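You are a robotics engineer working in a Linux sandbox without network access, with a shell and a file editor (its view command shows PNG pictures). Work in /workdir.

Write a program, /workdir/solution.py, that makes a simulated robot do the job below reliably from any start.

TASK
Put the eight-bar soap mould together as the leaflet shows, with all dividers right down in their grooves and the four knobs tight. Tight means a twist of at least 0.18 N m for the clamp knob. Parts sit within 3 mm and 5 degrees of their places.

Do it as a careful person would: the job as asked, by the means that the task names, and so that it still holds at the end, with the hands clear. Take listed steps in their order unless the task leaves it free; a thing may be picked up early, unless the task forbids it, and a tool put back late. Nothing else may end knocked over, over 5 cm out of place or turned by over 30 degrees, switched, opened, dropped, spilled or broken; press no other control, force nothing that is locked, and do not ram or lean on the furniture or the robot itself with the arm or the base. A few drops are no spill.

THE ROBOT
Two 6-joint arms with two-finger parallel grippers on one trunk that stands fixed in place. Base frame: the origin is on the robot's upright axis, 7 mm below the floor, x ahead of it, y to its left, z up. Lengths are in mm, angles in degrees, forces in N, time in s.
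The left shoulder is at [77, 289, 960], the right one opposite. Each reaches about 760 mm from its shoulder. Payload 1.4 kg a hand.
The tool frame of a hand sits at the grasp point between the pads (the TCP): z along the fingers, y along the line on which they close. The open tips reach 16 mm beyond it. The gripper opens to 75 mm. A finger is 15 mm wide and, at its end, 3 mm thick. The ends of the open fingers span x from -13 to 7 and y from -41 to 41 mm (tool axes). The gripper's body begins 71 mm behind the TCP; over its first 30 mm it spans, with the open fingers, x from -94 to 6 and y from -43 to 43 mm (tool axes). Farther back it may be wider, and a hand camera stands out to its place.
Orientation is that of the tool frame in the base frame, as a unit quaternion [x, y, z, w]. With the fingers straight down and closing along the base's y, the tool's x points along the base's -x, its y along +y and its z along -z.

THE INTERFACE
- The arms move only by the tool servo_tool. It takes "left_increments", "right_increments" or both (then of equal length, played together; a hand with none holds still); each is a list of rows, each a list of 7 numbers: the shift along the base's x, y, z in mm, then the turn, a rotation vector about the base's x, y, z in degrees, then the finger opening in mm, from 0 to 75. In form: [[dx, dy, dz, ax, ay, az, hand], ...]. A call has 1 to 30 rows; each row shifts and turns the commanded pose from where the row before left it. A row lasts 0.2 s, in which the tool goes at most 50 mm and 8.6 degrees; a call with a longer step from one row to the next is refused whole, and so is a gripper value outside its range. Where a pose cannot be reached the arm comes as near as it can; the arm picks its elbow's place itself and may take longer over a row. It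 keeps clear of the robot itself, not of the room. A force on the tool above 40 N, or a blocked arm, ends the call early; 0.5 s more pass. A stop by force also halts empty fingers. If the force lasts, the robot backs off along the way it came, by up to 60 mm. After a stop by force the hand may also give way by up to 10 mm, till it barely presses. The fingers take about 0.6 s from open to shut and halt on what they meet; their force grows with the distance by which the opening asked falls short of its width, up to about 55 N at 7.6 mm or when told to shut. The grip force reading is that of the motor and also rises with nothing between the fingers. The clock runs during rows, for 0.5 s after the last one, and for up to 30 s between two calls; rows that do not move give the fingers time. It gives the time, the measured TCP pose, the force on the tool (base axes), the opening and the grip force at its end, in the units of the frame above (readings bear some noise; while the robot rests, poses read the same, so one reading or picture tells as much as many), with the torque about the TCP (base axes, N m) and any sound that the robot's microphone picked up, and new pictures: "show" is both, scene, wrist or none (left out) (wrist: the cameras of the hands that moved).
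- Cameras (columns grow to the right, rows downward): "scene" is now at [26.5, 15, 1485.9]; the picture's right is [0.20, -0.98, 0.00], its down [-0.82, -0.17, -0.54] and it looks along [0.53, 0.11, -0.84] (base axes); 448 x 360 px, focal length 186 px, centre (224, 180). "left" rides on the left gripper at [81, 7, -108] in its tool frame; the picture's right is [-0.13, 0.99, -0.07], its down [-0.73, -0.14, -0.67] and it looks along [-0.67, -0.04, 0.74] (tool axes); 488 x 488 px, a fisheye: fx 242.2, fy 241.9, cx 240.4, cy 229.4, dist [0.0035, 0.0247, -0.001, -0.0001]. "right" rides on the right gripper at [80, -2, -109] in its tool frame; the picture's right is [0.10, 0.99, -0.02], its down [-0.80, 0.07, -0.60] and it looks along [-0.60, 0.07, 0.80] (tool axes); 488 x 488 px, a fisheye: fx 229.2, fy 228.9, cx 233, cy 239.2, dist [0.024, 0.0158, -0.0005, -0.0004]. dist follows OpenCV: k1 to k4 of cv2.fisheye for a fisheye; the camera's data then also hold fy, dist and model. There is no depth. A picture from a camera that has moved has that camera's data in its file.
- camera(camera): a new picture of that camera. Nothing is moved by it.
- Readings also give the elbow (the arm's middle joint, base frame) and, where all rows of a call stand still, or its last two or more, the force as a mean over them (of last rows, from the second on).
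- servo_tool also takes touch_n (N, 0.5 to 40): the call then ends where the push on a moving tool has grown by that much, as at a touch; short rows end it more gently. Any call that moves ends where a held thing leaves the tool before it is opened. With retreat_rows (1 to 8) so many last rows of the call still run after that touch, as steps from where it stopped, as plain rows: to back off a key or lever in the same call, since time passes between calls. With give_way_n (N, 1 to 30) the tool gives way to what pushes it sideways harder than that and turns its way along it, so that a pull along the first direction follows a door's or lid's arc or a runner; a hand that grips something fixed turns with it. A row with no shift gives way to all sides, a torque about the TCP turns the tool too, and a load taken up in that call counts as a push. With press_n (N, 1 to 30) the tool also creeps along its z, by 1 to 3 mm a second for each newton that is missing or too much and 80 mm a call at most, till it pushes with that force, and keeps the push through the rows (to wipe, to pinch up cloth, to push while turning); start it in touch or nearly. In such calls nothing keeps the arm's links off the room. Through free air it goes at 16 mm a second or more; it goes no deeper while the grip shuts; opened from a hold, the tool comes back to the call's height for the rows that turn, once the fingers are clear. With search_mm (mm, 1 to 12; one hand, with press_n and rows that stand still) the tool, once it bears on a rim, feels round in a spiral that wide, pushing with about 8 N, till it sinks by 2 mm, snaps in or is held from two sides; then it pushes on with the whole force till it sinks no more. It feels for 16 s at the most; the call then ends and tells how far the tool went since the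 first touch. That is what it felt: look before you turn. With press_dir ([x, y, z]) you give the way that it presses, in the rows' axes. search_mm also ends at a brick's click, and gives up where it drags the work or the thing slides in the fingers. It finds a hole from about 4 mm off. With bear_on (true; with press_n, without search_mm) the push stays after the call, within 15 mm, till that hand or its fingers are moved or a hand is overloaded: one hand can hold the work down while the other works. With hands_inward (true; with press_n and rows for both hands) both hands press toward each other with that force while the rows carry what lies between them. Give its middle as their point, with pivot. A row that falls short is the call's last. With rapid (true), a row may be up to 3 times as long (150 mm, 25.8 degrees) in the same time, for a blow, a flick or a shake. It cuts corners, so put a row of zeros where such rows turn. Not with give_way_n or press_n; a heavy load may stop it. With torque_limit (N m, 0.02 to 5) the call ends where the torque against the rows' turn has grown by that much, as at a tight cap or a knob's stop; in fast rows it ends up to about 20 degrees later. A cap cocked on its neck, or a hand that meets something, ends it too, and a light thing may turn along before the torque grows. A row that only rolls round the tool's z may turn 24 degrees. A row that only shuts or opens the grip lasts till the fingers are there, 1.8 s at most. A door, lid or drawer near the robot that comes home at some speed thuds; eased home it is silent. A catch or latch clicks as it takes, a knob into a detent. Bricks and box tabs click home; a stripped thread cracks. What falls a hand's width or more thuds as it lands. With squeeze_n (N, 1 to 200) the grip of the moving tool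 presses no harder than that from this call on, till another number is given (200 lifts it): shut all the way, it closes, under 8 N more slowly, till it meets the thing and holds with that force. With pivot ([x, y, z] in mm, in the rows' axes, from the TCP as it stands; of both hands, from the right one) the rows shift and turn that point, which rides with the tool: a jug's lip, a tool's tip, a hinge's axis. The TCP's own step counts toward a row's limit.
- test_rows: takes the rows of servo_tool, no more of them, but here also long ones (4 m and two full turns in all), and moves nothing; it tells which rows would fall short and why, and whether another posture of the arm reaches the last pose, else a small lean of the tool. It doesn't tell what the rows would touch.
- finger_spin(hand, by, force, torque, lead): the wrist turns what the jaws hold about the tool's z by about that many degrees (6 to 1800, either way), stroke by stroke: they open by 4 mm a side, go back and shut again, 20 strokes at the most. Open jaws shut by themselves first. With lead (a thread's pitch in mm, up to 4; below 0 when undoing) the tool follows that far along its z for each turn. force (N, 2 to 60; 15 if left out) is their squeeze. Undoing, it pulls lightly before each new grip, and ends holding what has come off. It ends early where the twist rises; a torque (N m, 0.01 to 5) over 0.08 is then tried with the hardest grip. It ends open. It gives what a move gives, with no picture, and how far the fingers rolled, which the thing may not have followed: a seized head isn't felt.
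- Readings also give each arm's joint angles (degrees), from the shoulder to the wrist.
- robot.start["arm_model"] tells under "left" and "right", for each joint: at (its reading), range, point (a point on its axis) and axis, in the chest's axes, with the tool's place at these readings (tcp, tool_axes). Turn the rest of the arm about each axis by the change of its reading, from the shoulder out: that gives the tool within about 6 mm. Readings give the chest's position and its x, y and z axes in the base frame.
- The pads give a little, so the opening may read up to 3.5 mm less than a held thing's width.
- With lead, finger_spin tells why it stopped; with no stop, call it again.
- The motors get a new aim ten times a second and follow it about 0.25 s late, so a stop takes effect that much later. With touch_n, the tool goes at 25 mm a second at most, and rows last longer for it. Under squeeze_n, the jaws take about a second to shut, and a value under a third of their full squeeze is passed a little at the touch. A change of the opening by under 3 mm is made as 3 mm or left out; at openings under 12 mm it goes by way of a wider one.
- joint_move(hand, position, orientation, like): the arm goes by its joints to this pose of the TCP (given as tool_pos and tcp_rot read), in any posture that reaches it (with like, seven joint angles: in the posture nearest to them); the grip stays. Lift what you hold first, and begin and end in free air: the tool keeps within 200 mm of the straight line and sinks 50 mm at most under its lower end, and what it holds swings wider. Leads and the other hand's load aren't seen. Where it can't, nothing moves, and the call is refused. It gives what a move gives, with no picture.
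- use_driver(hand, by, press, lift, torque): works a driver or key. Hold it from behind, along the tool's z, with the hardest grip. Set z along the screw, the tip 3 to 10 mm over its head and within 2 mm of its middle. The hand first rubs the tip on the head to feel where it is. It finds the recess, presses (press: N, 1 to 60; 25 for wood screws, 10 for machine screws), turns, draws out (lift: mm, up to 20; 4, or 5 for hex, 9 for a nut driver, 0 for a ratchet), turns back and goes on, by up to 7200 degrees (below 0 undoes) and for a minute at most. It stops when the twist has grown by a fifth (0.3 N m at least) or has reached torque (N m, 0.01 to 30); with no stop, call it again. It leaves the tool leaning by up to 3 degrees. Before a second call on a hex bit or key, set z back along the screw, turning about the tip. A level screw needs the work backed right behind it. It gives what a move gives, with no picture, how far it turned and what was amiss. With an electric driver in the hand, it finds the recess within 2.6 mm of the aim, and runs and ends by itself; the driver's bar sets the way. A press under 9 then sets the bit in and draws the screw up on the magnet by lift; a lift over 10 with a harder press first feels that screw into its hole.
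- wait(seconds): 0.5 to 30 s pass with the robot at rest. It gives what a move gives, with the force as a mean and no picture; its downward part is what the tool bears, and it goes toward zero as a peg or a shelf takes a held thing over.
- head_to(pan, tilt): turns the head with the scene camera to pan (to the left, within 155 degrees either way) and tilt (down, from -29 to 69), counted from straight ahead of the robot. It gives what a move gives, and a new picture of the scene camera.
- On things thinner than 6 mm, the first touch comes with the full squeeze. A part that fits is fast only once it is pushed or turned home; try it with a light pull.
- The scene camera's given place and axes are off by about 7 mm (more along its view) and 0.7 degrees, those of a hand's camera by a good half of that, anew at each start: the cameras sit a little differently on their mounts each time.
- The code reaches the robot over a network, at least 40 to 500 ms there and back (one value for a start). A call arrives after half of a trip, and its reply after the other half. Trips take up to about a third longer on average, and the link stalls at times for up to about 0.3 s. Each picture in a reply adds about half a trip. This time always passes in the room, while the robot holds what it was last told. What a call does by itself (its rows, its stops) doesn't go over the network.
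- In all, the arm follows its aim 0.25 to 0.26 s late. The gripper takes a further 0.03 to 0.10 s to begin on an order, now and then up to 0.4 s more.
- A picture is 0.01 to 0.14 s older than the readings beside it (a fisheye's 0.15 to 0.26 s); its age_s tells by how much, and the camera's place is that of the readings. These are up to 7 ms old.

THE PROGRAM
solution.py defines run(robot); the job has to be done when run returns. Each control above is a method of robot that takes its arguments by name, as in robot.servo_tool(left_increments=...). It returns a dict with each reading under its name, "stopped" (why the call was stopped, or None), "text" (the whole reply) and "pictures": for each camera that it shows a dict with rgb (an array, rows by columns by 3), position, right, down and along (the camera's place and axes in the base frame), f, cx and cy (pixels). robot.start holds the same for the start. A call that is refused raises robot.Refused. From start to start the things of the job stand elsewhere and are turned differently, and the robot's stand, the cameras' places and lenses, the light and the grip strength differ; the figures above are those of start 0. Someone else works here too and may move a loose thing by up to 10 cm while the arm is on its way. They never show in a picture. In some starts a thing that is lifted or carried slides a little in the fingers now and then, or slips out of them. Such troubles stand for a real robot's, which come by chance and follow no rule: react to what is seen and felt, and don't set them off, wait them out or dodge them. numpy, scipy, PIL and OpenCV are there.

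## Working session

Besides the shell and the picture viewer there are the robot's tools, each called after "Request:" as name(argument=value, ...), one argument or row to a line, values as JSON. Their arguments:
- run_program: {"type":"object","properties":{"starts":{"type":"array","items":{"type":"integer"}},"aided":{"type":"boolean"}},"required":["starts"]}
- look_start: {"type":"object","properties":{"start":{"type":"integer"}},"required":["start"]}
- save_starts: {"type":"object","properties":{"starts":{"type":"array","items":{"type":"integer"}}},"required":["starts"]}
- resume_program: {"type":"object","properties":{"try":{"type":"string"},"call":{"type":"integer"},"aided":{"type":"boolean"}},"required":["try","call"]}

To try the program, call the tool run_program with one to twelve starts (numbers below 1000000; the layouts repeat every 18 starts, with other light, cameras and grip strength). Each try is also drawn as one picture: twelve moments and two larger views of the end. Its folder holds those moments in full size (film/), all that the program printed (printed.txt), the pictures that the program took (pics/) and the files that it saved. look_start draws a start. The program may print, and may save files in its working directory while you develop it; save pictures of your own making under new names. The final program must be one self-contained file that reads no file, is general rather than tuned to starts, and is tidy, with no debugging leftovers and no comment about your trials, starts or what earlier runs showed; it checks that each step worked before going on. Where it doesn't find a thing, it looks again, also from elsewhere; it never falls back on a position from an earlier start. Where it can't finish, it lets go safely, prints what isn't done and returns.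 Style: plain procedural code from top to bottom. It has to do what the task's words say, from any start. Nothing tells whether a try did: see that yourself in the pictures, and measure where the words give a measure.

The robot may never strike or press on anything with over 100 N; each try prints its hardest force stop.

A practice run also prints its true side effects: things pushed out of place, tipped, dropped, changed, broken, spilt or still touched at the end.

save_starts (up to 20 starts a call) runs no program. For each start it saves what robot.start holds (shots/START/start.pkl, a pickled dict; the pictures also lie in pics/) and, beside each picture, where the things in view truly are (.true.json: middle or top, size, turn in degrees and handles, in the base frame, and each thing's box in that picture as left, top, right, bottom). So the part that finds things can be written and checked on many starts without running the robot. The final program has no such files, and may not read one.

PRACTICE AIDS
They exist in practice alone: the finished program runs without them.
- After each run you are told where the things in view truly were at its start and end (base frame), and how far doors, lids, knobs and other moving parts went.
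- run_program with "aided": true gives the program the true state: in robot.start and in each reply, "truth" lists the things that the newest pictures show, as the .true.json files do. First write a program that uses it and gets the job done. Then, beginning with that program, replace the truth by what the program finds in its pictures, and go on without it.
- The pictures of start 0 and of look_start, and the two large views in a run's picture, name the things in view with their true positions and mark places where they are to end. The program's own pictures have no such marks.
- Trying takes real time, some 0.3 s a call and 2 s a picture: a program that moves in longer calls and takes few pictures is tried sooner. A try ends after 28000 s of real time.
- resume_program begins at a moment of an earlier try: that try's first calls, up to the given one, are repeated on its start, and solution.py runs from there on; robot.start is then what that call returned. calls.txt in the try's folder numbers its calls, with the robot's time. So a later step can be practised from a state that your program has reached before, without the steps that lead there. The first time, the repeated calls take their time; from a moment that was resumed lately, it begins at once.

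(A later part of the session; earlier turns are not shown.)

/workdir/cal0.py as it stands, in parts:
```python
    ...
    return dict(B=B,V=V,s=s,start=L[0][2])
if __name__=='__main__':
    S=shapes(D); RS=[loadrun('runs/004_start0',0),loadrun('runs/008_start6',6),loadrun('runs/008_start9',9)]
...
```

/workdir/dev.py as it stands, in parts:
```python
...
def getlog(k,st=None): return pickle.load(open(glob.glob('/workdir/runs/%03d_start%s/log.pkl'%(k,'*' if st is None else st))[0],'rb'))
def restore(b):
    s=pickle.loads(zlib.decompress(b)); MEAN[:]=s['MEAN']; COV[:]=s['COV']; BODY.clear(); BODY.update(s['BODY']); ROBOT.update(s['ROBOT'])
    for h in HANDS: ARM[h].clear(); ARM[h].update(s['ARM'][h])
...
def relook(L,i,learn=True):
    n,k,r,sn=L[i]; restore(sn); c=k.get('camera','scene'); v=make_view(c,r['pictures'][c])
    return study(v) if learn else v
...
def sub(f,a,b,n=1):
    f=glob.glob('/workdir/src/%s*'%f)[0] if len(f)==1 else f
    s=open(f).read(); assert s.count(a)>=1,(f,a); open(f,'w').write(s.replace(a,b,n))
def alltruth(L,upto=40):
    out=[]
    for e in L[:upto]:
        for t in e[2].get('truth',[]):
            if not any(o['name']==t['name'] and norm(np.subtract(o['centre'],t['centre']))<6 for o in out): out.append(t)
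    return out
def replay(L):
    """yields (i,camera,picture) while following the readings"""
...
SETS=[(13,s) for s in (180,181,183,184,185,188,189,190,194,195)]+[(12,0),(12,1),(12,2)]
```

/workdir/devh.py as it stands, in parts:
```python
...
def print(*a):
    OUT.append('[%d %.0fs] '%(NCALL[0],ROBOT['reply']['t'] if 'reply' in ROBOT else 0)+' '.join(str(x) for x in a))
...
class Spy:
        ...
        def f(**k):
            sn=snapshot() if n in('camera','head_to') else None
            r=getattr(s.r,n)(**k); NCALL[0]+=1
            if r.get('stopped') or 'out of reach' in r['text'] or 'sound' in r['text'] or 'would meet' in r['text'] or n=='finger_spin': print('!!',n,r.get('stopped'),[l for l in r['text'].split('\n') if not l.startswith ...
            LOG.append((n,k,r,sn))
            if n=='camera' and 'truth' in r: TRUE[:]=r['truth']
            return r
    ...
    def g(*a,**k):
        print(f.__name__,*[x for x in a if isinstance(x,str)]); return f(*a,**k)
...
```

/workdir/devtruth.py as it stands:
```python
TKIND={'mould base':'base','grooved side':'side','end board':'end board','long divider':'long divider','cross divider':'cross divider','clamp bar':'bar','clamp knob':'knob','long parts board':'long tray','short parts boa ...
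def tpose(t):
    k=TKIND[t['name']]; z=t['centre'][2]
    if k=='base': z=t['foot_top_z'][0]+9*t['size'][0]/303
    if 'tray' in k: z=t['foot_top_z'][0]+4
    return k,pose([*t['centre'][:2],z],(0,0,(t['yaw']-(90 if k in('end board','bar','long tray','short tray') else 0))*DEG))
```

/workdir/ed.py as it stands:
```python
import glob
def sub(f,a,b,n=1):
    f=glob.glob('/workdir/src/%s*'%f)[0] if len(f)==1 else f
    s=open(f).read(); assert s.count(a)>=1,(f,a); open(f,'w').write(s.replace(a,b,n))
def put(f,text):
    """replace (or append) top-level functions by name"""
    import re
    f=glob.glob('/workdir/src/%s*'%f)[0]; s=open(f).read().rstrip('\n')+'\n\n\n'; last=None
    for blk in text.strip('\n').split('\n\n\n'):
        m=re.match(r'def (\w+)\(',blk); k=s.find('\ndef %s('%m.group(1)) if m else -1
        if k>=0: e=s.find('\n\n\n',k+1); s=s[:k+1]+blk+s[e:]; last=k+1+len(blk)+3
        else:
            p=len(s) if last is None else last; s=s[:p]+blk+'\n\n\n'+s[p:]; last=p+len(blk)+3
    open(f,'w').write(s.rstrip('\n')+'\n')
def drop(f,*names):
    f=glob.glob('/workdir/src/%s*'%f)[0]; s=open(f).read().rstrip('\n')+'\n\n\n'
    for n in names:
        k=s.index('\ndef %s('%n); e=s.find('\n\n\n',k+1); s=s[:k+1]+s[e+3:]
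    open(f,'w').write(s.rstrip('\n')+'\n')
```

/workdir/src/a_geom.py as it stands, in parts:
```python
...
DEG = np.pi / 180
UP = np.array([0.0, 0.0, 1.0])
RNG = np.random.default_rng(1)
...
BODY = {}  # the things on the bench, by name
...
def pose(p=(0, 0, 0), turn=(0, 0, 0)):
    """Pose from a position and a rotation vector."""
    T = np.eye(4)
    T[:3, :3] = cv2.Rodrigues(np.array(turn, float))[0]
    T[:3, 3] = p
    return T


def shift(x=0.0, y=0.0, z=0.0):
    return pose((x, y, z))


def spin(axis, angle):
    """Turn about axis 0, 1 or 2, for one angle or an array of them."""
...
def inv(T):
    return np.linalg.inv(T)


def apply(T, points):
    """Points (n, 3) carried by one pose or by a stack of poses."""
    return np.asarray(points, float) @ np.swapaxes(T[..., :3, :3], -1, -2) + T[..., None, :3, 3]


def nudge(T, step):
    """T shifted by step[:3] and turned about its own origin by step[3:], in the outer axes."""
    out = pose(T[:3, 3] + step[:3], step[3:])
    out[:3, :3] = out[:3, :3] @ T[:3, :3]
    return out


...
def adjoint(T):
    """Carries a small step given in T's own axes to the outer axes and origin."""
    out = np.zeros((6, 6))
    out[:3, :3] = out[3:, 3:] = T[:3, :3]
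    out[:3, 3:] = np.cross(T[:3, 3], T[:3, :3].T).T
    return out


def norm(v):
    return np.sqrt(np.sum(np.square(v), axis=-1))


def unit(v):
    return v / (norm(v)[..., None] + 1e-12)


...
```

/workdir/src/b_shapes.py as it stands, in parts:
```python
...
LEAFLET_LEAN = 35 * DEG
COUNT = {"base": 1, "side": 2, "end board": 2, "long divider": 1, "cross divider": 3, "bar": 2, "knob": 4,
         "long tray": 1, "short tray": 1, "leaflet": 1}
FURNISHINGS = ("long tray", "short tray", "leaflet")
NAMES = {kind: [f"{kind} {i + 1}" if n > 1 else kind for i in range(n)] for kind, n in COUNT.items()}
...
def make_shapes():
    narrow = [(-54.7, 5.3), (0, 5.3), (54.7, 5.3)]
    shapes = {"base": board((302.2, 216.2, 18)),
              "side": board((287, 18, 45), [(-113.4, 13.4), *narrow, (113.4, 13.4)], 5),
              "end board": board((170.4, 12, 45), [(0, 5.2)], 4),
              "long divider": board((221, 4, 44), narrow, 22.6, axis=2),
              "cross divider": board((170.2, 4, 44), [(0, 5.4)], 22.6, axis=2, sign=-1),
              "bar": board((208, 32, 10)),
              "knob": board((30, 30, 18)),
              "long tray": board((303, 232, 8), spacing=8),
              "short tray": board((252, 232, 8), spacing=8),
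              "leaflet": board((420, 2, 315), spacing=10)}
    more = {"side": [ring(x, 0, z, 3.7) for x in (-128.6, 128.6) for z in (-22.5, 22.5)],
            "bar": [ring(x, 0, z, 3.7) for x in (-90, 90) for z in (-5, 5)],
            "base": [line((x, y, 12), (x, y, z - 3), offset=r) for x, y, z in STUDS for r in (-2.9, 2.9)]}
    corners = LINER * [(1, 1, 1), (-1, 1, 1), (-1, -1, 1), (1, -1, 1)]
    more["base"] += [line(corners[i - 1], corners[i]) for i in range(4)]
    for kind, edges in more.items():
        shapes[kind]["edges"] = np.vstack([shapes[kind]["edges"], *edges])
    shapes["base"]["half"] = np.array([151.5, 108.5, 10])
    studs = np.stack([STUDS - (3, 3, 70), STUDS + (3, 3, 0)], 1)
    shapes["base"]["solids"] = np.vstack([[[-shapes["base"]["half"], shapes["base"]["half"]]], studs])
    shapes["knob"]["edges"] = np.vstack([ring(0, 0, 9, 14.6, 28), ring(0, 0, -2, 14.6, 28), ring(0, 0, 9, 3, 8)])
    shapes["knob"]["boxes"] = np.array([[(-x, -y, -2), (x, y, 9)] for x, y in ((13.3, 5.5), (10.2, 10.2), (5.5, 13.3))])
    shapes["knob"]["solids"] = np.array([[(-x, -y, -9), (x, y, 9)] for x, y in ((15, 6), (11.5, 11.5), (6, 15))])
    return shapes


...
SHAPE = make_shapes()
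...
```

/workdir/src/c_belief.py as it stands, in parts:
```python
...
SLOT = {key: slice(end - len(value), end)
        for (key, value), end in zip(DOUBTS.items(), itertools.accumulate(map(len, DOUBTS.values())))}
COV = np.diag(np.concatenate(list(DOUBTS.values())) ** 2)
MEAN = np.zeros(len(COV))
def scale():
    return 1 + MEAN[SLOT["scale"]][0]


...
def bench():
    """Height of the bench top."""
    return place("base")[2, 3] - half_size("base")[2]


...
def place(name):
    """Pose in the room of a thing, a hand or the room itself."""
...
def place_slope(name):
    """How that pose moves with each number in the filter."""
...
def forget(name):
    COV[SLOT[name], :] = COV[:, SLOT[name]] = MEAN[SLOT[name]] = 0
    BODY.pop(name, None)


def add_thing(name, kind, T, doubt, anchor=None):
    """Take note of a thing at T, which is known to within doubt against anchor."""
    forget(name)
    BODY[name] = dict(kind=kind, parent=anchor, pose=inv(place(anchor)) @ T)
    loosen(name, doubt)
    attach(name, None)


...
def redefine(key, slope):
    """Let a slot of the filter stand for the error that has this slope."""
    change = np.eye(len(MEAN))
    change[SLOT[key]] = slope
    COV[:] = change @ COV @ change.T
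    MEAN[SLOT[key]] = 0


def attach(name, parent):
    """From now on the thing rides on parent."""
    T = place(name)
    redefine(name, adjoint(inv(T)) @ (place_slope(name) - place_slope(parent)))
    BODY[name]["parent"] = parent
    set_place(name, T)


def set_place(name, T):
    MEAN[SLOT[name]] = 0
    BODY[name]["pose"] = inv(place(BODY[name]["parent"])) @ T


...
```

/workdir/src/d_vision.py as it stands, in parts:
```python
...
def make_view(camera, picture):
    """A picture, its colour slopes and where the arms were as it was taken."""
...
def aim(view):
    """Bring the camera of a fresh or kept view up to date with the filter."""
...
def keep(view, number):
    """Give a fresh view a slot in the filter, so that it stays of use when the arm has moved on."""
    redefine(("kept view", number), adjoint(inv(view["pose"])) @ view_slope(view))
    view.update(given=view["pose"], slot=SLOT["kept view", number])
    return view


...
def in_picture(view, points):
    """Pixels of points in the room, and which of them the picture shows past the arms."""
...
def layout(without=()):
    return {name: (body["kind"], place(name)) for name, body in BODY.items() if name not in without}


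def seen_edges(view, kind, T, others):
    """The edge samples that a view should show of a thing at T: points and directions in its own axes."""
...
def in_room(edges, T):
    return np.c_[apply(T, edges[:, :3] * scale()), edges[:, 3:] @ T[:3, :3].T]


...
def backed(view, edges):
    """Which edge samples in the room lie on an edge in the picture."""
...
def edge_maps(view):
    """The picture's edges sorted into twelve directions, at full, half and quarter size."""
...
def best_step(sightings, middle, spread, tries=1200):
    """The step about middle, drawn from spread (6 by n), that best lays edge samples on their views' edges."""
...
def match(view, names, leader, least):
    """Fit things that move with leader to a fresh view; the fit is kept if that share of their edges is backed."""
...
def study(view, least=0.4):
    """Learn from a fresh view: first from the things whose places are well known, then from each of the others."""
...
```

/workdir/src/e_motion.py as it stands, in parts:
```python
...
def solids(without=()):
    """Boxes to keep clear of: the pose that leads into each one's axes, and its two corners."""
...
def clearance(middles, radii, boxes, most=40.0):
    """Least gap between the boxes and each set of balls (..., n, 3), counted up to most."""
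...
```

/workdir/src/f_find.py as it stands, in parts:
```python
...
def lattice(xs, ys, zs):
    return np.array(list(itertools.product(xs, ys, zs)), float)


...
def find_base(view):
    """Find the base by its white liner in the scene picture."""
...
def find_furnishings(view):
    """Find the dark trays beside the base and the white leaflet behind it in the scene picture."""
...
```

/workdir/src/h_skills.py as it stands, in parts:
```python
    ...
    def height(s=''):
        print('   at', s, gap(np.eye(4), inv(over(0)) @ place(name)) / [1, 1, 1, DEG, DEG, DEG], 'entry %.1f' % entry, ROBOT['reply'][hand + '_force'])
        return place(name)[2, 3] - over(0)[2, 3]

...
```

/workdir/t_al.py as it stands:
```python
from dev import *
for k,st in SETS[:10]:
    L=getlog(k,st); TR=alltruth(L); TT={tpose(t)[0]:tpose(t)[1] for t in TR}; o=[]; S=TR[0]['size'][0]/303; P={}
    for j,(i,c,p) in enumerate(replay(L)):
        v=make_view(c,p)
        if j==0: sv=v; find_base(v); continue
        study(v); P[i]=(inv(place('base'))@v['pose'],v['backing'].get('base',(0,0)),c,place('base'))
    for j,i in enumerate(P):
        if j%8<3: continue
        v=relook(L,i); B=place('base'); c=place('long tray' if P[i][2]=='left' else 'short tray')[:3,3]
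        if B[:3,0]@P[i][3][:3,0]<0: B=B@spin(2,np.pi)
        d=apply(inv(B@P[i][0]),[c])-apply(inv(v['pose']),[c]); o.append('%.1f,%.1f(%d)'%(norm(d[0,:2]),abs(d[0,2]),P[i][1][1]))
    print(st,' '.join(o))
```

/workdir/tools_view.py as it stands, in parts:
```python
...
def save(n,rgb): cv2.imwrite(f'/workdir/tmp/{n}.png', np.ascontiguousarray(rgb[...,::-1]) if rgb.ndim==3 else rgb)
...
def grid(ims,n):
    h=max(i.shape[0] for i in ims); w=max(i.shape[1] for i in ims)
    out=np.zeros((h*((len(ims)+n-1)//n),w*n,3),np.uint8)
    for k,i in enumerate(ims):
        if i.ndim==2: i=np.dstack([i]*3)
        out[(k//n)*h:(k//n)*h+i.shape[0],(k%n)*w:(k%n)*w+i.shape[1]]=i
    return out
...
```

```bash
cd /workdir && python - <<'E'
from ed import *
sub('dev.py',"MEAN[:]=s['MEAN']; COV[:]=s['COV']","n=len(s['MEAN']); MEAN[:]=0; COV[:]=0; MEAN[:n]=s['MEAN']; COV[:n,:n]=s['COV']")
E
python t_al.py
```

```text
180 1.6,1.5(424) 1.3,1.7(354) 2.5,7.4(50) 0.4,0.5(184) 1.3,2.2(402) 1.4,1.0(298) 2.1,1.8(246) 1.9,1.3(53) 0.6,1.5(285) 0.9,1.0(211)
181 3.7,3.7(333) 0.8,0.0(308) 1.7,1.0(146) 0.4,1.2(193) 0.2,0.0(243) 1.4,0.3(174) 1.6,0.2(136) 0.9,0.9(89) 0.4,0.8(315) 1.3,0.1(46)
183 0.6,0.4(314) 1.2,1.0(394) 1.8,1.2(80) 0.7,1.4(114) 1.0,0.8(331) 1.6,0.8(289) 0.5,0.6(318) 0.7,0.4(95) 1.6,1.2(313) 0.8,0.5(226)
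184 0.2,0.6(329) 1.2,0.0(284) 1.1,0.3(41) 0.5,1.1(168) 0.3,0.1(216) 0.5,0.4(414) 0.6,0.3(366) 1.1,3.6(0) 0.3,0.2(142) 1.1,0.9(392)
185 3.5,5.1(322) 3.8,3.9(367) 4.7,0.0(105) 1.5,3.6(128) 1.2,0.2(366) 3.2,1.7(267) 2.2,0.9(193) 2.2,1.9(0) 2.0,3.0(330) 1.8,1.2(118)
188 2.6,3.6(398) 2.2,1.6(389) 1.5,1.1(90) 0.5,0.9(228) 0.7,0.4(376) 1.8,1.2(338) 1.7,0.5(241) 1.2,1.0(0) 1.1,1.7(346) 1.0,1.0(319)
189 3.3,2.6(325) 4.3,3.6(280) 3.7,1.9(0) 2.9,2.9(111) 3.3,5.0(325) 2.0,0.9(298) 1.7,0.7(227) 1.8,0.3(0) 0.7,0.7(350) 1.2,0.7(185)
190 2.2,4.7(320) 2.0,3.0(364) 3.2,2.3(84) 0.4,0.2(112) 2.2,3.2(368) 2.2,1.0(243) 2.1,1.7(210) 1.4,0.1(0) 1.4,0.7(340) 2.2,0.8(175)
194 3.4,3.6(403) 3.0,3.3(366) 8.1,0.2(0) 0.7,2.8(164) 2.0,1.7(362) 2.9,1.4(310) 2.1,0.6(272) 1.2,0.0(71) 1.7,2.2(380) 1.9,1.0(290)
195 1.5,6.1(385) 2.7,5.3(426) 2.2,0.3(263) 0.5,1.0(204) 0.7,0.5(462) 2.7,1.5(131) 3.3,0.7(0) 2.8,2.8(0) 1.9,3.0(246) 2.8,0.5(0)
```

```bash
cd /workdir && python - <<'E'
from dev import *
ims=[]
def crop(v,P,r=27,n=230):
    e=v['pose'][:3,3]; z=unit(P-e); x=unit(np.cross(z,UP)); y=np.cross(z,x); g=np.linspace(-r,r,n)
    px,ok=in_picture(v,P+g[None,:,None]*x+g[:,None,None]*y)
    im=cv2.remap(v['picture']['rgb'],np.float32(px),None,cv2.INTER_CUBIC); im=np.uint8(255*(im/255)**.6)
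    cv2.putText(im,'%d el%d'%(norm(P-e),np.arcsin(-z[2])/DEG),(3,14),0,.5,(255,0,0)); return im,ok.mean()
for k,st in ((12,2),(13,194)):
    L=getlog(k,st); t=[t for t in alltruth(L) if t.get('tilt',0)>20][0]; print(t); c=[]
    for i,e in enumerate(L[:60]):
        if e[0]=='camera' and e[1]['camera']=='right':
            v=relook(L,i); im,ok=crop(v,np.array(t['centre'])); 
            if ok>.7: c.append((norm(v['pose'][:3,3]-t['centre']),i,im))
    ims+=[x[2] for x in sorted(c)[:3]]
L=getlog(12,0); c=[]
for i,e in list(enumerate(L))[-200:]:
    if e[0]=='camera':
        v=relook(L,i,False)
        for n in NAMES['knob']:
            im,ok=crop(v,place(n)[:3,3])
            if ok>.45: c.append((norm(v['pose'][:3,3]-place(n)[:3,3]),i,im))
c.sort(key=lambda x:x[0]); ims+=[x[2] for x in c[:48:4]]
save('a',grid(ims,6))
E
```

```text
{'name': 'clamp knob', 'centre': [276.0, -417.0, 751.0], 'size': [29.0, 29.0, 17.0], 'yaw': -70.0, 'tilt': 41, 'foot_top_z': [730.0, 771.0]}
{'name': 'clamp knob', 'centre': [343.0, -213.0, 749.0], 'size': [30.0, 30.0, 18.0], 'yaw': -59.0, 'tilt': 41, 'foot_top_z': [728.0, 770.0]}
```

View /workdir/tmp/a.png

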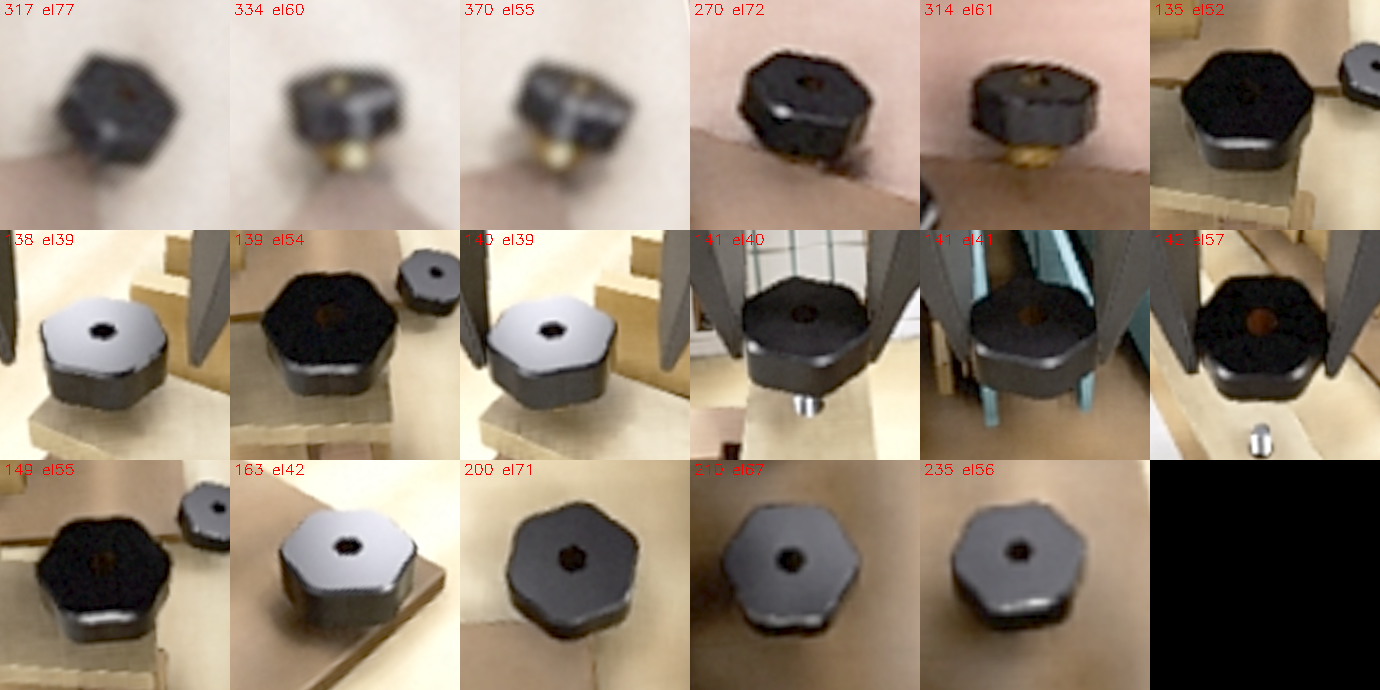

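```bash
cd /workdir && python - <<'E'
from ed import *
put('b','''
def ring(x, y, z, radius, n=10, lobes=0.0):
    """A level ring, with six lobes of that height."""
    a = np.arange(n) * 2 * np.pi / n
    here, ahead = ((radius + lobes * np.cos(6 * b))[:, None] * np.c_[np.cos(b), np.sin(b), 0 * b] for b in (a, a + 0.01))
    return np.c_[here + (x, y, z), unit(ahead - here), 0 * a]
''')
sub('b','np.vstack([ring(0, 0, 9, 14.6, 28), ring(0, 0, -2, 14.6, 28), ring(0, 0, 9, 3, 8)])','np.vstack([ring(0, 0, 9, 3.2, 8), *(ring(0, 0, z, 14.5, 42, 0.7) for z in (8.7, -1.7))])')
sub('c','''def attach(name, parent):
    """From now on the thing rides on parent."""
    T = place(name)
    redefine(name, adjoint(inv(T)) @ (place_slope(name) - place_slope(parent)))
    BODY[name]["parent"] = parent
    set_place(name, T)


def set_place(name, T):
    MEAN[SLOT[name]] = 0
    BODY[name]["pose"] = inv(place(BODY[name]["parent"])) @ T
''','''def set_place(name, T, parent):
    """The thing is at T and rides on parent."""
    redefine(name, adjoint(inv(T)) @ (place_slope(name) - place_slope(parent)))
    BODY[name].update(parent=parent, pose=inv(place(parent)) @ T)


def attach(name, parent):
    set_place(name, place(name), parent)
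''')
put('f','''
def straight_edges(view, around):
    """Straight edges near a point on the bench, as the rays to their two ends."""
    steps = np.arange(-270, 270, 1.0)
    spots = np.stack([*np.meshgrid(around[0] + steps, around[1] + steps), np.full((540, 540), bench() + 30)], -1)
    pixels, shown = in_picture(view, spots)
    flat = cv2.remap(np.asarray(view["picture"]["rgb"], np.uint8), np.float32(pixels), None, cv2.INTER_CUBIC)
    found = [cv2.createLineSegmentDetector().detect(channel)[0] for channel in cv2.split(flat)[::2]]
    ends = np.vstack([np.zeros((0, 2, 2))] + [lines.reshape(-1, 2, 2) for lines in found if lines is not None])
    columns, rows = ends.mean(1).astype(int).clip(0, 539).T
    ends = ends[(norm(ends[:, 0] - ends[:, 1]) > 30) & shown[rows, columns]]
    return unit(np.pad(ends, ((0, 0), (0, 0), (0, 1))) + spots[0, 0] - view["pose"][:3, 3])


def levels():
    """Heights at which a thing may rest: on the bench, a tray, the base or the mould's rim."""
    return bench() + np.array([0, 8, 20, 65]) * scale()


def poses_along(view, rays, kind, count, wild):
    """Poses that lay a long edge of a board on one of the straight edges; the share wild of them lie askew."""
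    half, eye = SHAPE[kind]["half"] * scale(), view["pose"][:3, 3]
    weights = norm(rays[:, 0] - rays[:, 1])
    rays = RNG.choice(rays, count, p=weights / weights.sum())
    askew = RNG.random(count) < wild
    rolls = RNG.choice([0, np.pi / 2], count, p=[0.7, 0.3]) + askew * RNG.normal(size=count) * RNG.random(count) * 0.8
    corners = np.c_[np.zeros(count), RNG.choice([-1, 1], (count, 2))] * half
    rise = np.sin(rolls) * corners[:, 1] + np.cos(rolls) * corners[:, 2]
    rise += np.abs(np.sin(rolls)) * half[1] + np.abs(np.cos(rolls)) * half[2]
    feet = np.repeat(RNG.choice(levels(), (count, 1), p=[0.25, 0.55, 0.1, 0.1]), 2, 1)
    feet[askew] = bench() + 70 * RNG.random((askew.sum(), 2)) ** 2
    a, b = (eye + rays[:, i] * ((feet[:, i] + rise - eye[2]) / rays[:, i, 2])[:, None] for i in (0, 1))
    x, spare = unit(b - a), half[0] - norm(b - a) / 2
    y = unit(np.cross(UP, x))
    poses = np.tile(np.eye(4), (count, 1, 1))
    poses[:, :3, :3] = np.stack([x, y, np.cross(x, y)], -1) @ spin(0, rolls)[:, :3, :3]
    poses[:, :3, 3] = ((a + b) / 2 + x * (spare * RNG.uniform(-3, 3, count).clip(-1, 1))[:, None]
                       - np.einsum("nij,nj->ni", poses[:, :3, :3], corners))
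    return np.unique(poses[spare > -3], axis=0)


def colour_fit(view, kind, poses):
    """For each pose, the share of a board that shows in its own colour: teal, white or that of wood."""
    inside = lattice(np.linspace(-0.92, 0.92, 10), [0], [0]) + np.outer([1, -1] * 5, (0, 0.4, 0.4))
    points = apply(poses, inside * SHAPE[kind]["half"] * scale())
    points[..., 2] += 0.5 * (np.abs(poses[..., 2, 1:3]) @ SHAPE[kind]["half"][1:])[..., None]
    pixels, shown = in_picture(view, points)
    red, green, blue = np.moveaxis(cv2.remap(view["smooth"], np.float32(pixels), None, cv2.INTER_LINEAR) + 6, -1, 0)
    if kind == "cross divider":
        right = green > 1.08 * red
    elif kind == "long divider":
        right = (red < 1.2 * blue) & (green < 1.15 * red)
    else:
        right = red > 1.12 * blue
    return np.where(shown, right, 0.4).mean(-1)


def outline_fit(view, kind, poses):
    """For each pose, how well the outline of a board's box lies on edges in the picture."""
    half, signs = SHAPE[kind]["half"] * scale(), (-1, 1)
    spots = np.vstack([lattice(np.linspace(-0.95, 0.95, 12), signs, signs),
                       lattice(signs, (-0.5, 0, 0.5), signs), lattice(signs, signs, (-0.5, 0, 0.5))])
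    eyes = np.einsum("nji,nj->ni", poses[:, :3, :3], view["pose"][:3, 3] - poses[:, :3, 3]) / half
    facing = (np.trunc(spots) * eyes[:, None] > 1).any(-1)
    pixels, shown = in_picture(view, apply(poses, spots * half))
    along = in_picture(view, apply(poses, spots * half + (np.abs(spots) < 1)))[0] - pixels
    layer = np.round(np.arctan2(along[..., 0], -along[..., 1]) * 12 / np.pi).astype(int) % 12
    total = 0
    for level, chart in enumerate(edge_maps(view)[:2]):
        columns, rows = np.moveaxis((pixels / 2 ** level + 0.5).astype(int), -1, 0)
        total = total + chart[rows.clip(0, len(chart) - 1), columns.clip(0, chart.shape[1] - 1), layer].astype(float)
    return np.sum(total * (facing & shown), 1) / (np.sum(facing & shown, 1) + 15)


def board_guesses(view, rays, kind, wild, most=5):
    """The best distinct poses for a board that one view suggests."""
    poses = poses_along(view, rays, kind, 30000, wild)
    if len(poses):
        poses = poses[colour_fit(view, kind, poses) > 0.6]
        poses = poses[room_for(kind, poses)]
    poses, guesses = poses[np.argsort(-outline_fit(view, kind, poses))], []
    while len(poses) and len(guesses) < most:
        T = poses[0]
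        poses = poses[norm(apply(inv(T), poses[:, :3, 3]) / (25, 6, 14)) + norm(poses[:, 2, 1:3] - T[2, 1:3]) > 1]
        spread = np.kron(np.eye(2), T[:3, :3]) * [10, 0.7, 0.7, 4 * DEG, 1.2 * DEG, 0.4 * DEG]
        spread = np.c_[spread, np.r_[4 * unit(T[:3, 3] - view["pose"][:3, 3]), 0, 0, 0]]
        guesses.append(polish([view], kind, T, spread))
    return guesses


def room_for(kind, poses):
    """Which poses of a part keep its core out of the things that are known."""
    core = lattice(np.linspace(-0.9, 0.9, 9), [0], [0]) * SHAPE[kind]["half"] * scale()
    return clearance(apply(poses, core), SHAPE[kind]["half"].min() * scale(), solids(FURNISHINGS), 5.0) > -2.5


def polish(views, kind, T, spread):
    """The pose, within spread of T, at which a thing best fits some views."""
    others = list(layout(FURNISHINGS).values())
    sightings = [(view, in_room(seen_edges(view, kind, T, others), T)) for view in views]
    sightings = [sighting for sighting in sightings if len(sighting[1]) > 8]
    return nudge(T, best_step(sightings, T[:3, 3], spread, 600)) if sightings else T


def evidence(views, kind, T, others):
    """Share of a thing's edges that the views back; the few that run across it count as much as those along it."""
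    edges = [seen_edges(view, kind, T, others) for view in views]
    hits = np.concatenate([backed(view, in_room(local, T)) for view, local in zip(views, edges)])
    across = np.abs(np.vstack(edges)[:, 3]) < 0.7
    return np.mean([hits[part].sum() / (part.sum() + 2) for part in (across, ~across)])


def enrol(views, name, kind, T):
    """Take note of a part at T, fit it to the kept views and tell how well they back it."""
    add_thing(name, kind, T, [3, 3, 4, 5, 1.5, 0.7] if kind != "knob" else [2, 2, 3, 6, 6, 8], "base")
    for view in views:
        match(view, [name], name, 0.35)
    for view in views:
        aim(view)
    return evidence(views, kind, place(name), list(layout([name, *FURNISHINGS]).values()))


def trial(views, name, kind, T):
    """How well the kept views would back a part near T, and its fitted pose. Nothing is learnt."""
    mean, cov = MEAN.copy(), COV.copy()
    merit = enrol(views, name, kind, T)
    seen = inv(views[0]["pose"]) @ place(name)
    forget(name)
    MEAN[:], COV[:] = mean, cov
    for view in views:
        aim(view)
    return merit, views[0]["pose"] @ seen
''')
E
cat > t_det.py <<'E'
from dev import *
def err(kind,T,TR,off):
    c=[(norm(T[:3,3]-apply(off,[tpose(t)[1][:3,3]])[0]),t) for t in TR if TKIND[t['name']]==kind]; d,t=min(c,key=lambda x:x[0]); return d,t
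def offset(TR):
    B=tpose(TR[0])[1]@shift(z=1)
    if B[:3,0]@place('base')[:3,0]<0: B=B@spin(2,np.pi)
    return place('base')@inv(B)
if __name__=='__main__':
  for k,st in [SETS[int(a)] for a in sys.argv[1:]]:
    L=getlog(k,st); TR=alltruth(L); views=[]
    for j,(i,c,p) in enumerate(replay(L)):
        v=make_view(c,p)
        if j==0: sv=v; find_base(v); continue
        study(v)
        if j==3: match(sv,['base'],'base',.3); find_furnishings(sv)
        if (j-1)%8 in(3,4,5,6): views.append(keep(v,len(views)))
        if len(views)==4:
            for v in views: aim(v)
            tray,kinds=('short tray',['end board','cross divider']) if c=='right' else ('long tray',['side','long divider','bar'])
            for a in (2,0):
                V=views[a:]+views[:a]; t0=time.time(); rays=straight_edges(V[0],place(tray)[:3,3])
                for kind in kinds:
                    t1=time.time(); G=board_guesses(V[0],rays,kind,.15); o=[]; t2=time.time()
                    for T in G:
                        e1=evidence(V[:1],kind,T,[]); m,T2=trial(V,NAMES[kind][0],kind,T)
                        o.append('%.2f/%.2f(%.0f>%.0f)'%(e1,m,err(kind,T,TR,offset(TR))[0],err(kind,T2,TR,offset(TR))[0]))
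                    print(st,a,kind[:5],' '.join(o),'%.1f %.1fs'%(t2-t1,time.time()-t2))
            views=[]
E
python t_det.py 0 4 9
```

```text
180 2 end b 0.69/0.36(7>5) 0.51/0.29(17>17) 0.76/0.31(10>10) 0.66/0.23(7>9) 0.61/0.27(8>8) 0.5 0.8s
180 2 cross 0.76/0.45(14>16) 0.87/0.55(10>11) 0.59/0.58(9>8) 0.50/0.36(13>14) 0.70/0.51(27>26) 0.1 0.7s
180 0 end b 0.83/0.50(1>2) 0.67/0.41(2>4) 0.54/0.23(16>17) 0.58/0.26(267>267) 0.58/0.27(97>97) 0.3 0.7s
180 0 cross 0.71/0.56(2>2) 0.60/0.38(15>7) 0.67/0.53(1>2) 0.57/0.61(9>4) 0.51/0.34(58>52) 0.1 0.7s
180 2 side 0.46/0.18(19>18) 0.63/0.27(11>14) 0.68/0.26(12>13) 0.40/0.40(306>306) 0.45/0.18(36>37) 0.6 0.9s
180 2 long  0.90/0.37(10>12) 0.71/0.33(23>24) 0.78/0.35(17>11) 0.31/0.12(224>223) 0.77/0.36(8>11) 0.2 0.7s
180 2 bar 0.93/0.35(11>11) 0.67/0.20(13>10) 0.71/0.28(10>9) 0.52/0.15(72>72) 0.53/0.20(72>71) 0.5 0.8s
180 0 side 0.55/0.19(15>16) 0.74/0.36(7>4) 0.70/0.40(3>3) 0.45/0.18(50>51) 0.52/0.23(17>17) 0.5 1.3s
180 0 long  0.65/0.42(3>4) 0.51/0.31(57>58) 0.30/0.23(288>288) 0.33/0.22(229>229) 0.47/0.29(10>10) 0.1 1.0s
180 0 bar 0.90/0.59(5>3) 0.50/0.45(68>71) 0.88/0.54(4>3) 0.45/0.48(75>78) 0.57/0.59(4>4) 0.5 0.9s
185 2 end b 0.80/0.77(3>2) 0.56/0.55(4>2) 0.64/0.53(14>8) 0.73/0.37(181>183) 0.58/0.29(144>142) 0.4 0.8s
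185 2 cross 0.76/0.51(4>3) 0.72/0.41(2>6) 0.55/0.37(36>33) 0.65/0.41(23>23) 0.70/0.66(2>1) 0.1 0.9s
185 0 end b 0.68/0.58(2>2) 0.64/0.46(209>209) 0.40/0.27(233>233) 0.37/0.32(227>227) 0.37/0.37(224>224) 0.5 0.5s
185 0 cross 0.72/0.66(2>2) 0.71/0.74(2>2) 0.48/0.69(12>3) 0.74/0.54(3>5) 0.61/0.49(8>11) 0.1 0.8s
185 2 side 0.63/0.45(54>51) 0.81/0.62(2>1) 0.57/0.81(9>1) 0.54/0.59(5>1) 0.37/0.22(52>52) 0.8 1.2s
185 2 long  0.88/0.80(2>2) 0.81/0.78(9>2) 0.84/0.61(12>3) 0.72/0.50(23>18) 0.64/0.53(36>37) 0.1 1.0s
185 2 bar 0.96/0.91(2>2) 0.87/0.79(3>3) 0.93/0.69(10>2) 0.72/0.76(4>3) 0.53/0.37(64>64) 0.6 0.9s
185 0 side 0.77/0.33(10>9) 0.58/0.45(3>5) 0.68/0.32(35>32) 0.53/0.19(33>33) 0.55/0.49(53>53) 0.5 0.9s
185 0 long  0.76/0.81(3>3) 0.61/0.46(55>55) 0.42/0.48(24>25) 0.50/0.70(59>55) 0.53/0.80(8>4) 0.1 0.7s
185 0 bar 0.71/0.81(15>2) 0.47/0.21(129>129) 0.70/0.35(134>134) 0.65/0.41(141>146) 0.74/0.30(23>20) 0.4 0.7s
195 2 end b 0.52/0.35(344>344) 0.53/0.38(349>349) 0.39/0.14(312>312) 0.49/0.41(11>19) 0.60/0.31(302>302) 0.4 0.6s
195 2 cross 0.78/0.72(3>3) 0.87/0.56(3>3) 0.81/0.84(3>3) 0.60/0.53(15>3) 0.69/0.53(13>7) 0.1 0.7s
195 0 end b 0.59/0.31(255>256) 0.50/0.28(343>344) 0.64/0.30(244>244) 0.74/0.69(3>3) 0.44/0.20(285>285) 0.4 0.5s
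195 0 cross 0.51/0.20(12>12) 0.79/0.70(11>3) 0.69/0.72(2>3) 0.58/0.28(8>9) 0.59/0.28(9>8) 0.2 0.8s
195 2 side 0.67/0.53(10>9) 0.74/0.60(3>3) 0.43/0.24(18>21) 0.59/0.59(5>3) 0.42/0.21(29>29) 0.9 1.3s
195 2 long  0.71/0.48(7>7) 0.50/0.52(56>55) 0.57/0.48(7>9) 0.67/0.37(19>21) 0.68/0.49(4>8) 0.1 0.7s
195 2 bar 0.96/0.91(5>4) 0.56/0.39(52>51) 0.59/0.75(11>5) 0.36/0.25(99>99) 0.71/0.38(94>96) 0.4 0.9s
195 0 side 0.74/0.29(26>26) 0.75/0.43(36>35) 0.76/0.43(20>18) 0.40/0.23(19>19) 0.40/0.17(24>24) 0.5 1.3s
195 0 long  0.71/0.71(3>5) 0.50/0.71(10>4) 0.38/0.34(265>265) 0.66/0.25(10>10) 0.52/0.53(56>56) 0.1 1.0s
195 0 bar 0.51/0.31(49>50) 0.79/0.87(5>4) 0.71/0.36(126>128) 0.50/0.26(42>43) 0.57/0.31(68>66) 0.4 0.9s
```

```bash
cd /workdir && python - <<'E'
from ed import *
sub('f','''    return np.sum(total * (facing & shown), 1) / (np.sum(facing & shown, 1) + 15)
''','''    weights = (facing & shown) * prominence(apply(poses, spots * half))
    return np.sum(total * weights, 1) / (weights.sum(1) + 10)
''')
put('f','''
def colour_fit(view, kind, poses):
    """For each pose, the share of a board that shows in its own colour: teal, white or that of wood."""
    inside = lattice(np.linspace(-0.92, 0.92, 10), [0], [0]) + np.outer([1, -1] * 5, (0, 0.4, 0.4))
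    points = apply(poses, inside * SHAPE[kind]["half"] * scale())
    points[..., 2] += 0.5 * (np.abs(poses[..., 2, 1:3]) @ SHAPE[kind]["half"][1:])[..., None]
    pixels, shown = in_picture(view, points)
    red, green, blue = np.moveaxis(cv2.remap(view["smooth"], np.float32(pixels), None, cv2.INTER_LINEAR) + 6, -1, 0)
    if kind == "cross divider":
        right = green > 1.08 * red
    elif kind == "long divider":
        right = (red < 1.2 * blue) & (green < 1.15 * red)
    else:
        right = red > 1.12 * blue
    return np.where(shown, right, 0.55).mean(-1)


def prominence(points):
    """Weights for points on a board: neighbours often hide all but its top."""
    return np.where(points[..., 2] > points[..., 2].max(-1, keepdims=True) - 8, 1.0, 0.25)


def board_guesses(views, rays, kind, wild, most=5):
    """The best distinct poses for a board along the first view's straight edges."""
    poses = poses_along(views[0], rays, kind, 30000, wild)
    for view in views:
        poses = poses[colour_fit(view, kind, poses) > 0.5] if len(poses) else poses
    poses = poses[room_for(kind, poses)]
    poses, guesses = poses[np.argsort(-sum(outline_fit(view, kind, poses) for view in views))], []
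    while len(poses) and len(guesses) < most:
        T = poses[0]
        poses = poses[norm(apply(inv(T), poses[:, :3, 3]) / (25, 6, 14)) + norm(poses[:, 2, 1:3] - T[2, 1:3]) > 1]
        guesses.append(polish(views, kind, T, [8, 1, 2, 4, 1, 0.4]))
    return guesses


def polish(views, kind, T, doubt):
    """The pose, within doubt of T, at which a thing best fits some views."""
    others = list(layout(FURNISHINGS).values())
    sightings = [(view, in_room(seen_edges(view, kind, T, others), T)) for view in views]
    sightings = [sighting for sighting in sightings if len(sighting[1]) > 8]
    spread = np.kron(np.diag([1, DEG]), T[:3, :3]) * doubt
    return nudge(T, best_step(sightings, T[:3, 3], spread, 900)) if sightings else T


def evidence(views, kind, T, others):
    """Share of a thing's edges that the views back; the few that run across it count as much as those along it."""
    edges = [seen_edges(view, kind, T, others) for view in views]
    hits = np.concatenate([backed(view, in_room(local, T)) for view, local in zip(views, edges)])
    edges = np.vstack(edges)
    if not len(edges):
        return 0.0
    across, weights = np.abs(edges[:, 3]) < 0.7, prominence(edges[:, 1:3] @ T[:3, 1:3].T)
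    return np.mean([hits[part] @ weights[part] / (weights[part].sum() + 2) for part in (across, ~across)])
''')
sub('t_det.py','in(3,4,5,6)','in(3,4,6,7)')
sub('t_det.py','        study(v)\n','        if (j-1)%8!=5: study(v,.55)\n')
sub('t_det.py','board_guesses(V[0],','board_guesses(V,')
sub('t_det.py','evidence(V[:1],','evidence(V,')
sub('t_det.py',"                    print(st,a","""                    if a==0: o.append('TRUE '+' '.join('%.2f'%trial(V,NAMES[kind][0],kind,polish(V,kind,offset(TR)@tpose(t)[1],[2,2,2,1,.4,.4]))[0] for t in TR if TKIND[t['name']]==kind))
                    print(st,a""")
E
python t_det.py 0 4 9
```

```text
180 2 end b 0.77/0.74(1>2) 0.61/0.61(1>1) 0.61/0.75(4>4) 0.49/0.53(29>28) 0.79/0.74(1>2) 1.4 1.1s
180 2 cross 0.75/0.78(4>2) 0.75/0.70(2>2) 0.70/0.68(3>6) 0.66/0.76(3>3) 0.59/0.76(2>3) 0.6 1.2s
180 0 end b 0.63/0.63(1>2) 0.70/0.61(2>4) 0.43/0.48(25>26) 0.76/0.73(1>4) 0.43/0.41(32>32) TRUE 0.73 0.74 1.4 1.4s
180 0 cross 0.75/0.77(3>3) 0.75/0.63(2>5) 0.64/0.77(2>3) 0.76/0.76(2>2) 0.79/0.77(3>4) TRUE 0.76 0.63 0.74 0.4 1.7s
180 2 side 0.82/0.86(2>2) 0.51/0.52(2>1) 0.45/0.31(39>39) 0.55/0.45(57>57) 0.75/0.67(2>6) 2.1 1.1s
180 2 long  0.75/0.78(3>2) 0.56/0.51(57>58) 0.75/0.76(3>2) 0.53/0.46(52>51) 0.26/0.24(324>323) 0.4 0.9s
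180 2 bar 0.86/0.92(2>2) 0.79/0.88(3>3) 0.46/0.46(316>316) 0.32/0.41(35>34) 0.51/0.52(318>318) 2.0 0.8s
180 0 side 0.56/0.56(2>2) 0.52/0.47(2>3) 0.56/0.55(57>57) 0.74/0.86(3>3) 0.84/0.86(2>2) TRUE 0.86 0.66 1.8 1.8s
180 0 long  0.74/0.63(3>4) 0.44/0.38(53>54) 0.26/0.26(324>323) 0.24/0.30(315>314) 0.22/0.37(236>235) TRUE 0.63 0.5 1.1s
180 0 bar 0.81/0.90(2>3) 0.81/0.88(3>3) 0.50/0.52(71>71) 0.30/0.29(33>33) 0.34/0.34(74>73) TRUE 0.91 0.93 2.0 1.6s
185 2 end b 0.80/0.74(2>1) 0.70/0.75(2>2) 0.81/0.73(2>1) 0.58/0.64(2>6) 0.46/0.77(11>2) 1.7 1.0s
185 2 cross 0.74/0.77(3>3) 0.59/0.71(3>4) 0.43/0.74(3>4) 0.45/0.63(13>5) 0.72/0.72(4>3) 0.4 1.0s
185 0 end b 0.78/0.79(2>2) 0.76/0.78(2>2) 0.68/0.75(2>2) 0.78/0.75(2>2) 0.40/0.43(39>39) TRUE 0.79 0.75 1.7 1.5s
185 0 cross 0.74/0.68(3>4) 0.54/0.72(3>2) 0.77/0.66(3>4) 0.63/0.72(3>2) 0.39/0.47(21>20) TRUE 0.68 0.73 0.70 0.4 1.5s
185 2 side 0.59/0.60(1>1) 0.61/0.63(2>1) 0.45/0.47(22>18) 0.61/0.58(54>54) 0.45/0.44(39>39) 2.3 1.1s
185 2 long  0.78/0.76(3>4) 0.75/0.73(54>54) 0.37/0.35(318>318) 0.65/0.71(107>108) 0.55/0.56(53>53) 0.4 1.0s
185 2 bar 0.95/0.93(2>4) 0.90/0.93(3>4) 0.49/0.95(9>3) 0.73/0.91(6>4) 0.40/0.44(37>33) 1.6 0.9s
185 0 side 0.60/0.60(1>1) 0.80/0.80(3>4) 0.54/0.54(53>53) 0.81/0.80(2>5) 0.57/0.58(53>54) TRUE 0.80 0.86 1.9 1.7s
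185 0 long  0.74/0.73(55>54) 0.77/0.83(3>3) 0.50/0.52(87>87) 0.44/0.46(36>34) 0.39/0.36(222>221) TRUE 0.80 0.5 1.2s
185 0 bar 0.92/0.95(3>3) 0.90/0.92(3>3) 0.35/0.40(30>31) 0.42/0.41(29>29) 0.76/0.92(7>4) TRUE 0.92 0.95 2.0 1.4s
195 2 end b 0.71/0.63(3>3) 0.63/0.62(3>2) 0.72/0.65(3>3) 0.66/0.63(4>3) 0.66/0.71(2>2) 1.6 1.0s
195 2 cross 0.82/0.84(3>3) 0.78/0.67(3>3) 0.71/0.75(4>4) 0.79/0.68(3>3) 0.53/0.62(13>5) 0.4 0.8s
195 0 end b 0.73/0.73(3>3) 0.70/0.71(3>3) 0.48/0.46(18>16) 0.71/0.74(3>3) 0.40/0.42(43>44) TRUE 0.71 0.74 2.0 1.5s
195 0 cross 0.82/0.66(3>5) 0.70/0.75(4>3) 0.75/0.76(3>3) 0.82/0.64(3>5) 0.77/0.75(3>3) TRUE 0.76 0.70 0.75 0.4 1.6s
195 2 side 0.43/0.49(21>22) 0.43/0.50(44>45) 0.54/0.58(3>3) 0.45/0.47(34>34) 0.44/0.47(92>92) 2.6 1.0s
195 2 long  0.57/0.76(4>5) 0.30/0.36(283>285) 0.35/0.40(308>309) 0.46/0.63(56>56) 0.36/0.44(22>21) 0.5 0.9s
195 2 bar 0.77/0.95(5>5) 0.63/0.76(6>7) 0.56/0.89(6>6) 0.34/0.34(32>32) 0.32/0.35(149>149) 1.5 0.9s
195 0 side 0.53/0.53(7>10) 0.52/0.52(8>10) 0.44/0.47(26>22) 0.56/0.60(56>56) 0.52/0.57(3>3) TRUE 0.80 0.72 2.0 1.9s
195 0 long  0.67/0.74(5>5) 0.64/0.73(5>5) 0.54/0.74(4>5) 0.45/0.59(56>56) 0.43/0.57(108>109) TRUE 0.72 0.7 1.4s
195 0 bar 0.87/0.95(5>5) 0.58/0.75(7>7) 0.36/0.36(27>32) 0.36/0.38(88>88) 0.32/0.39(149>149) TRUE 0.76 0.93 1.5 1.5s
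```

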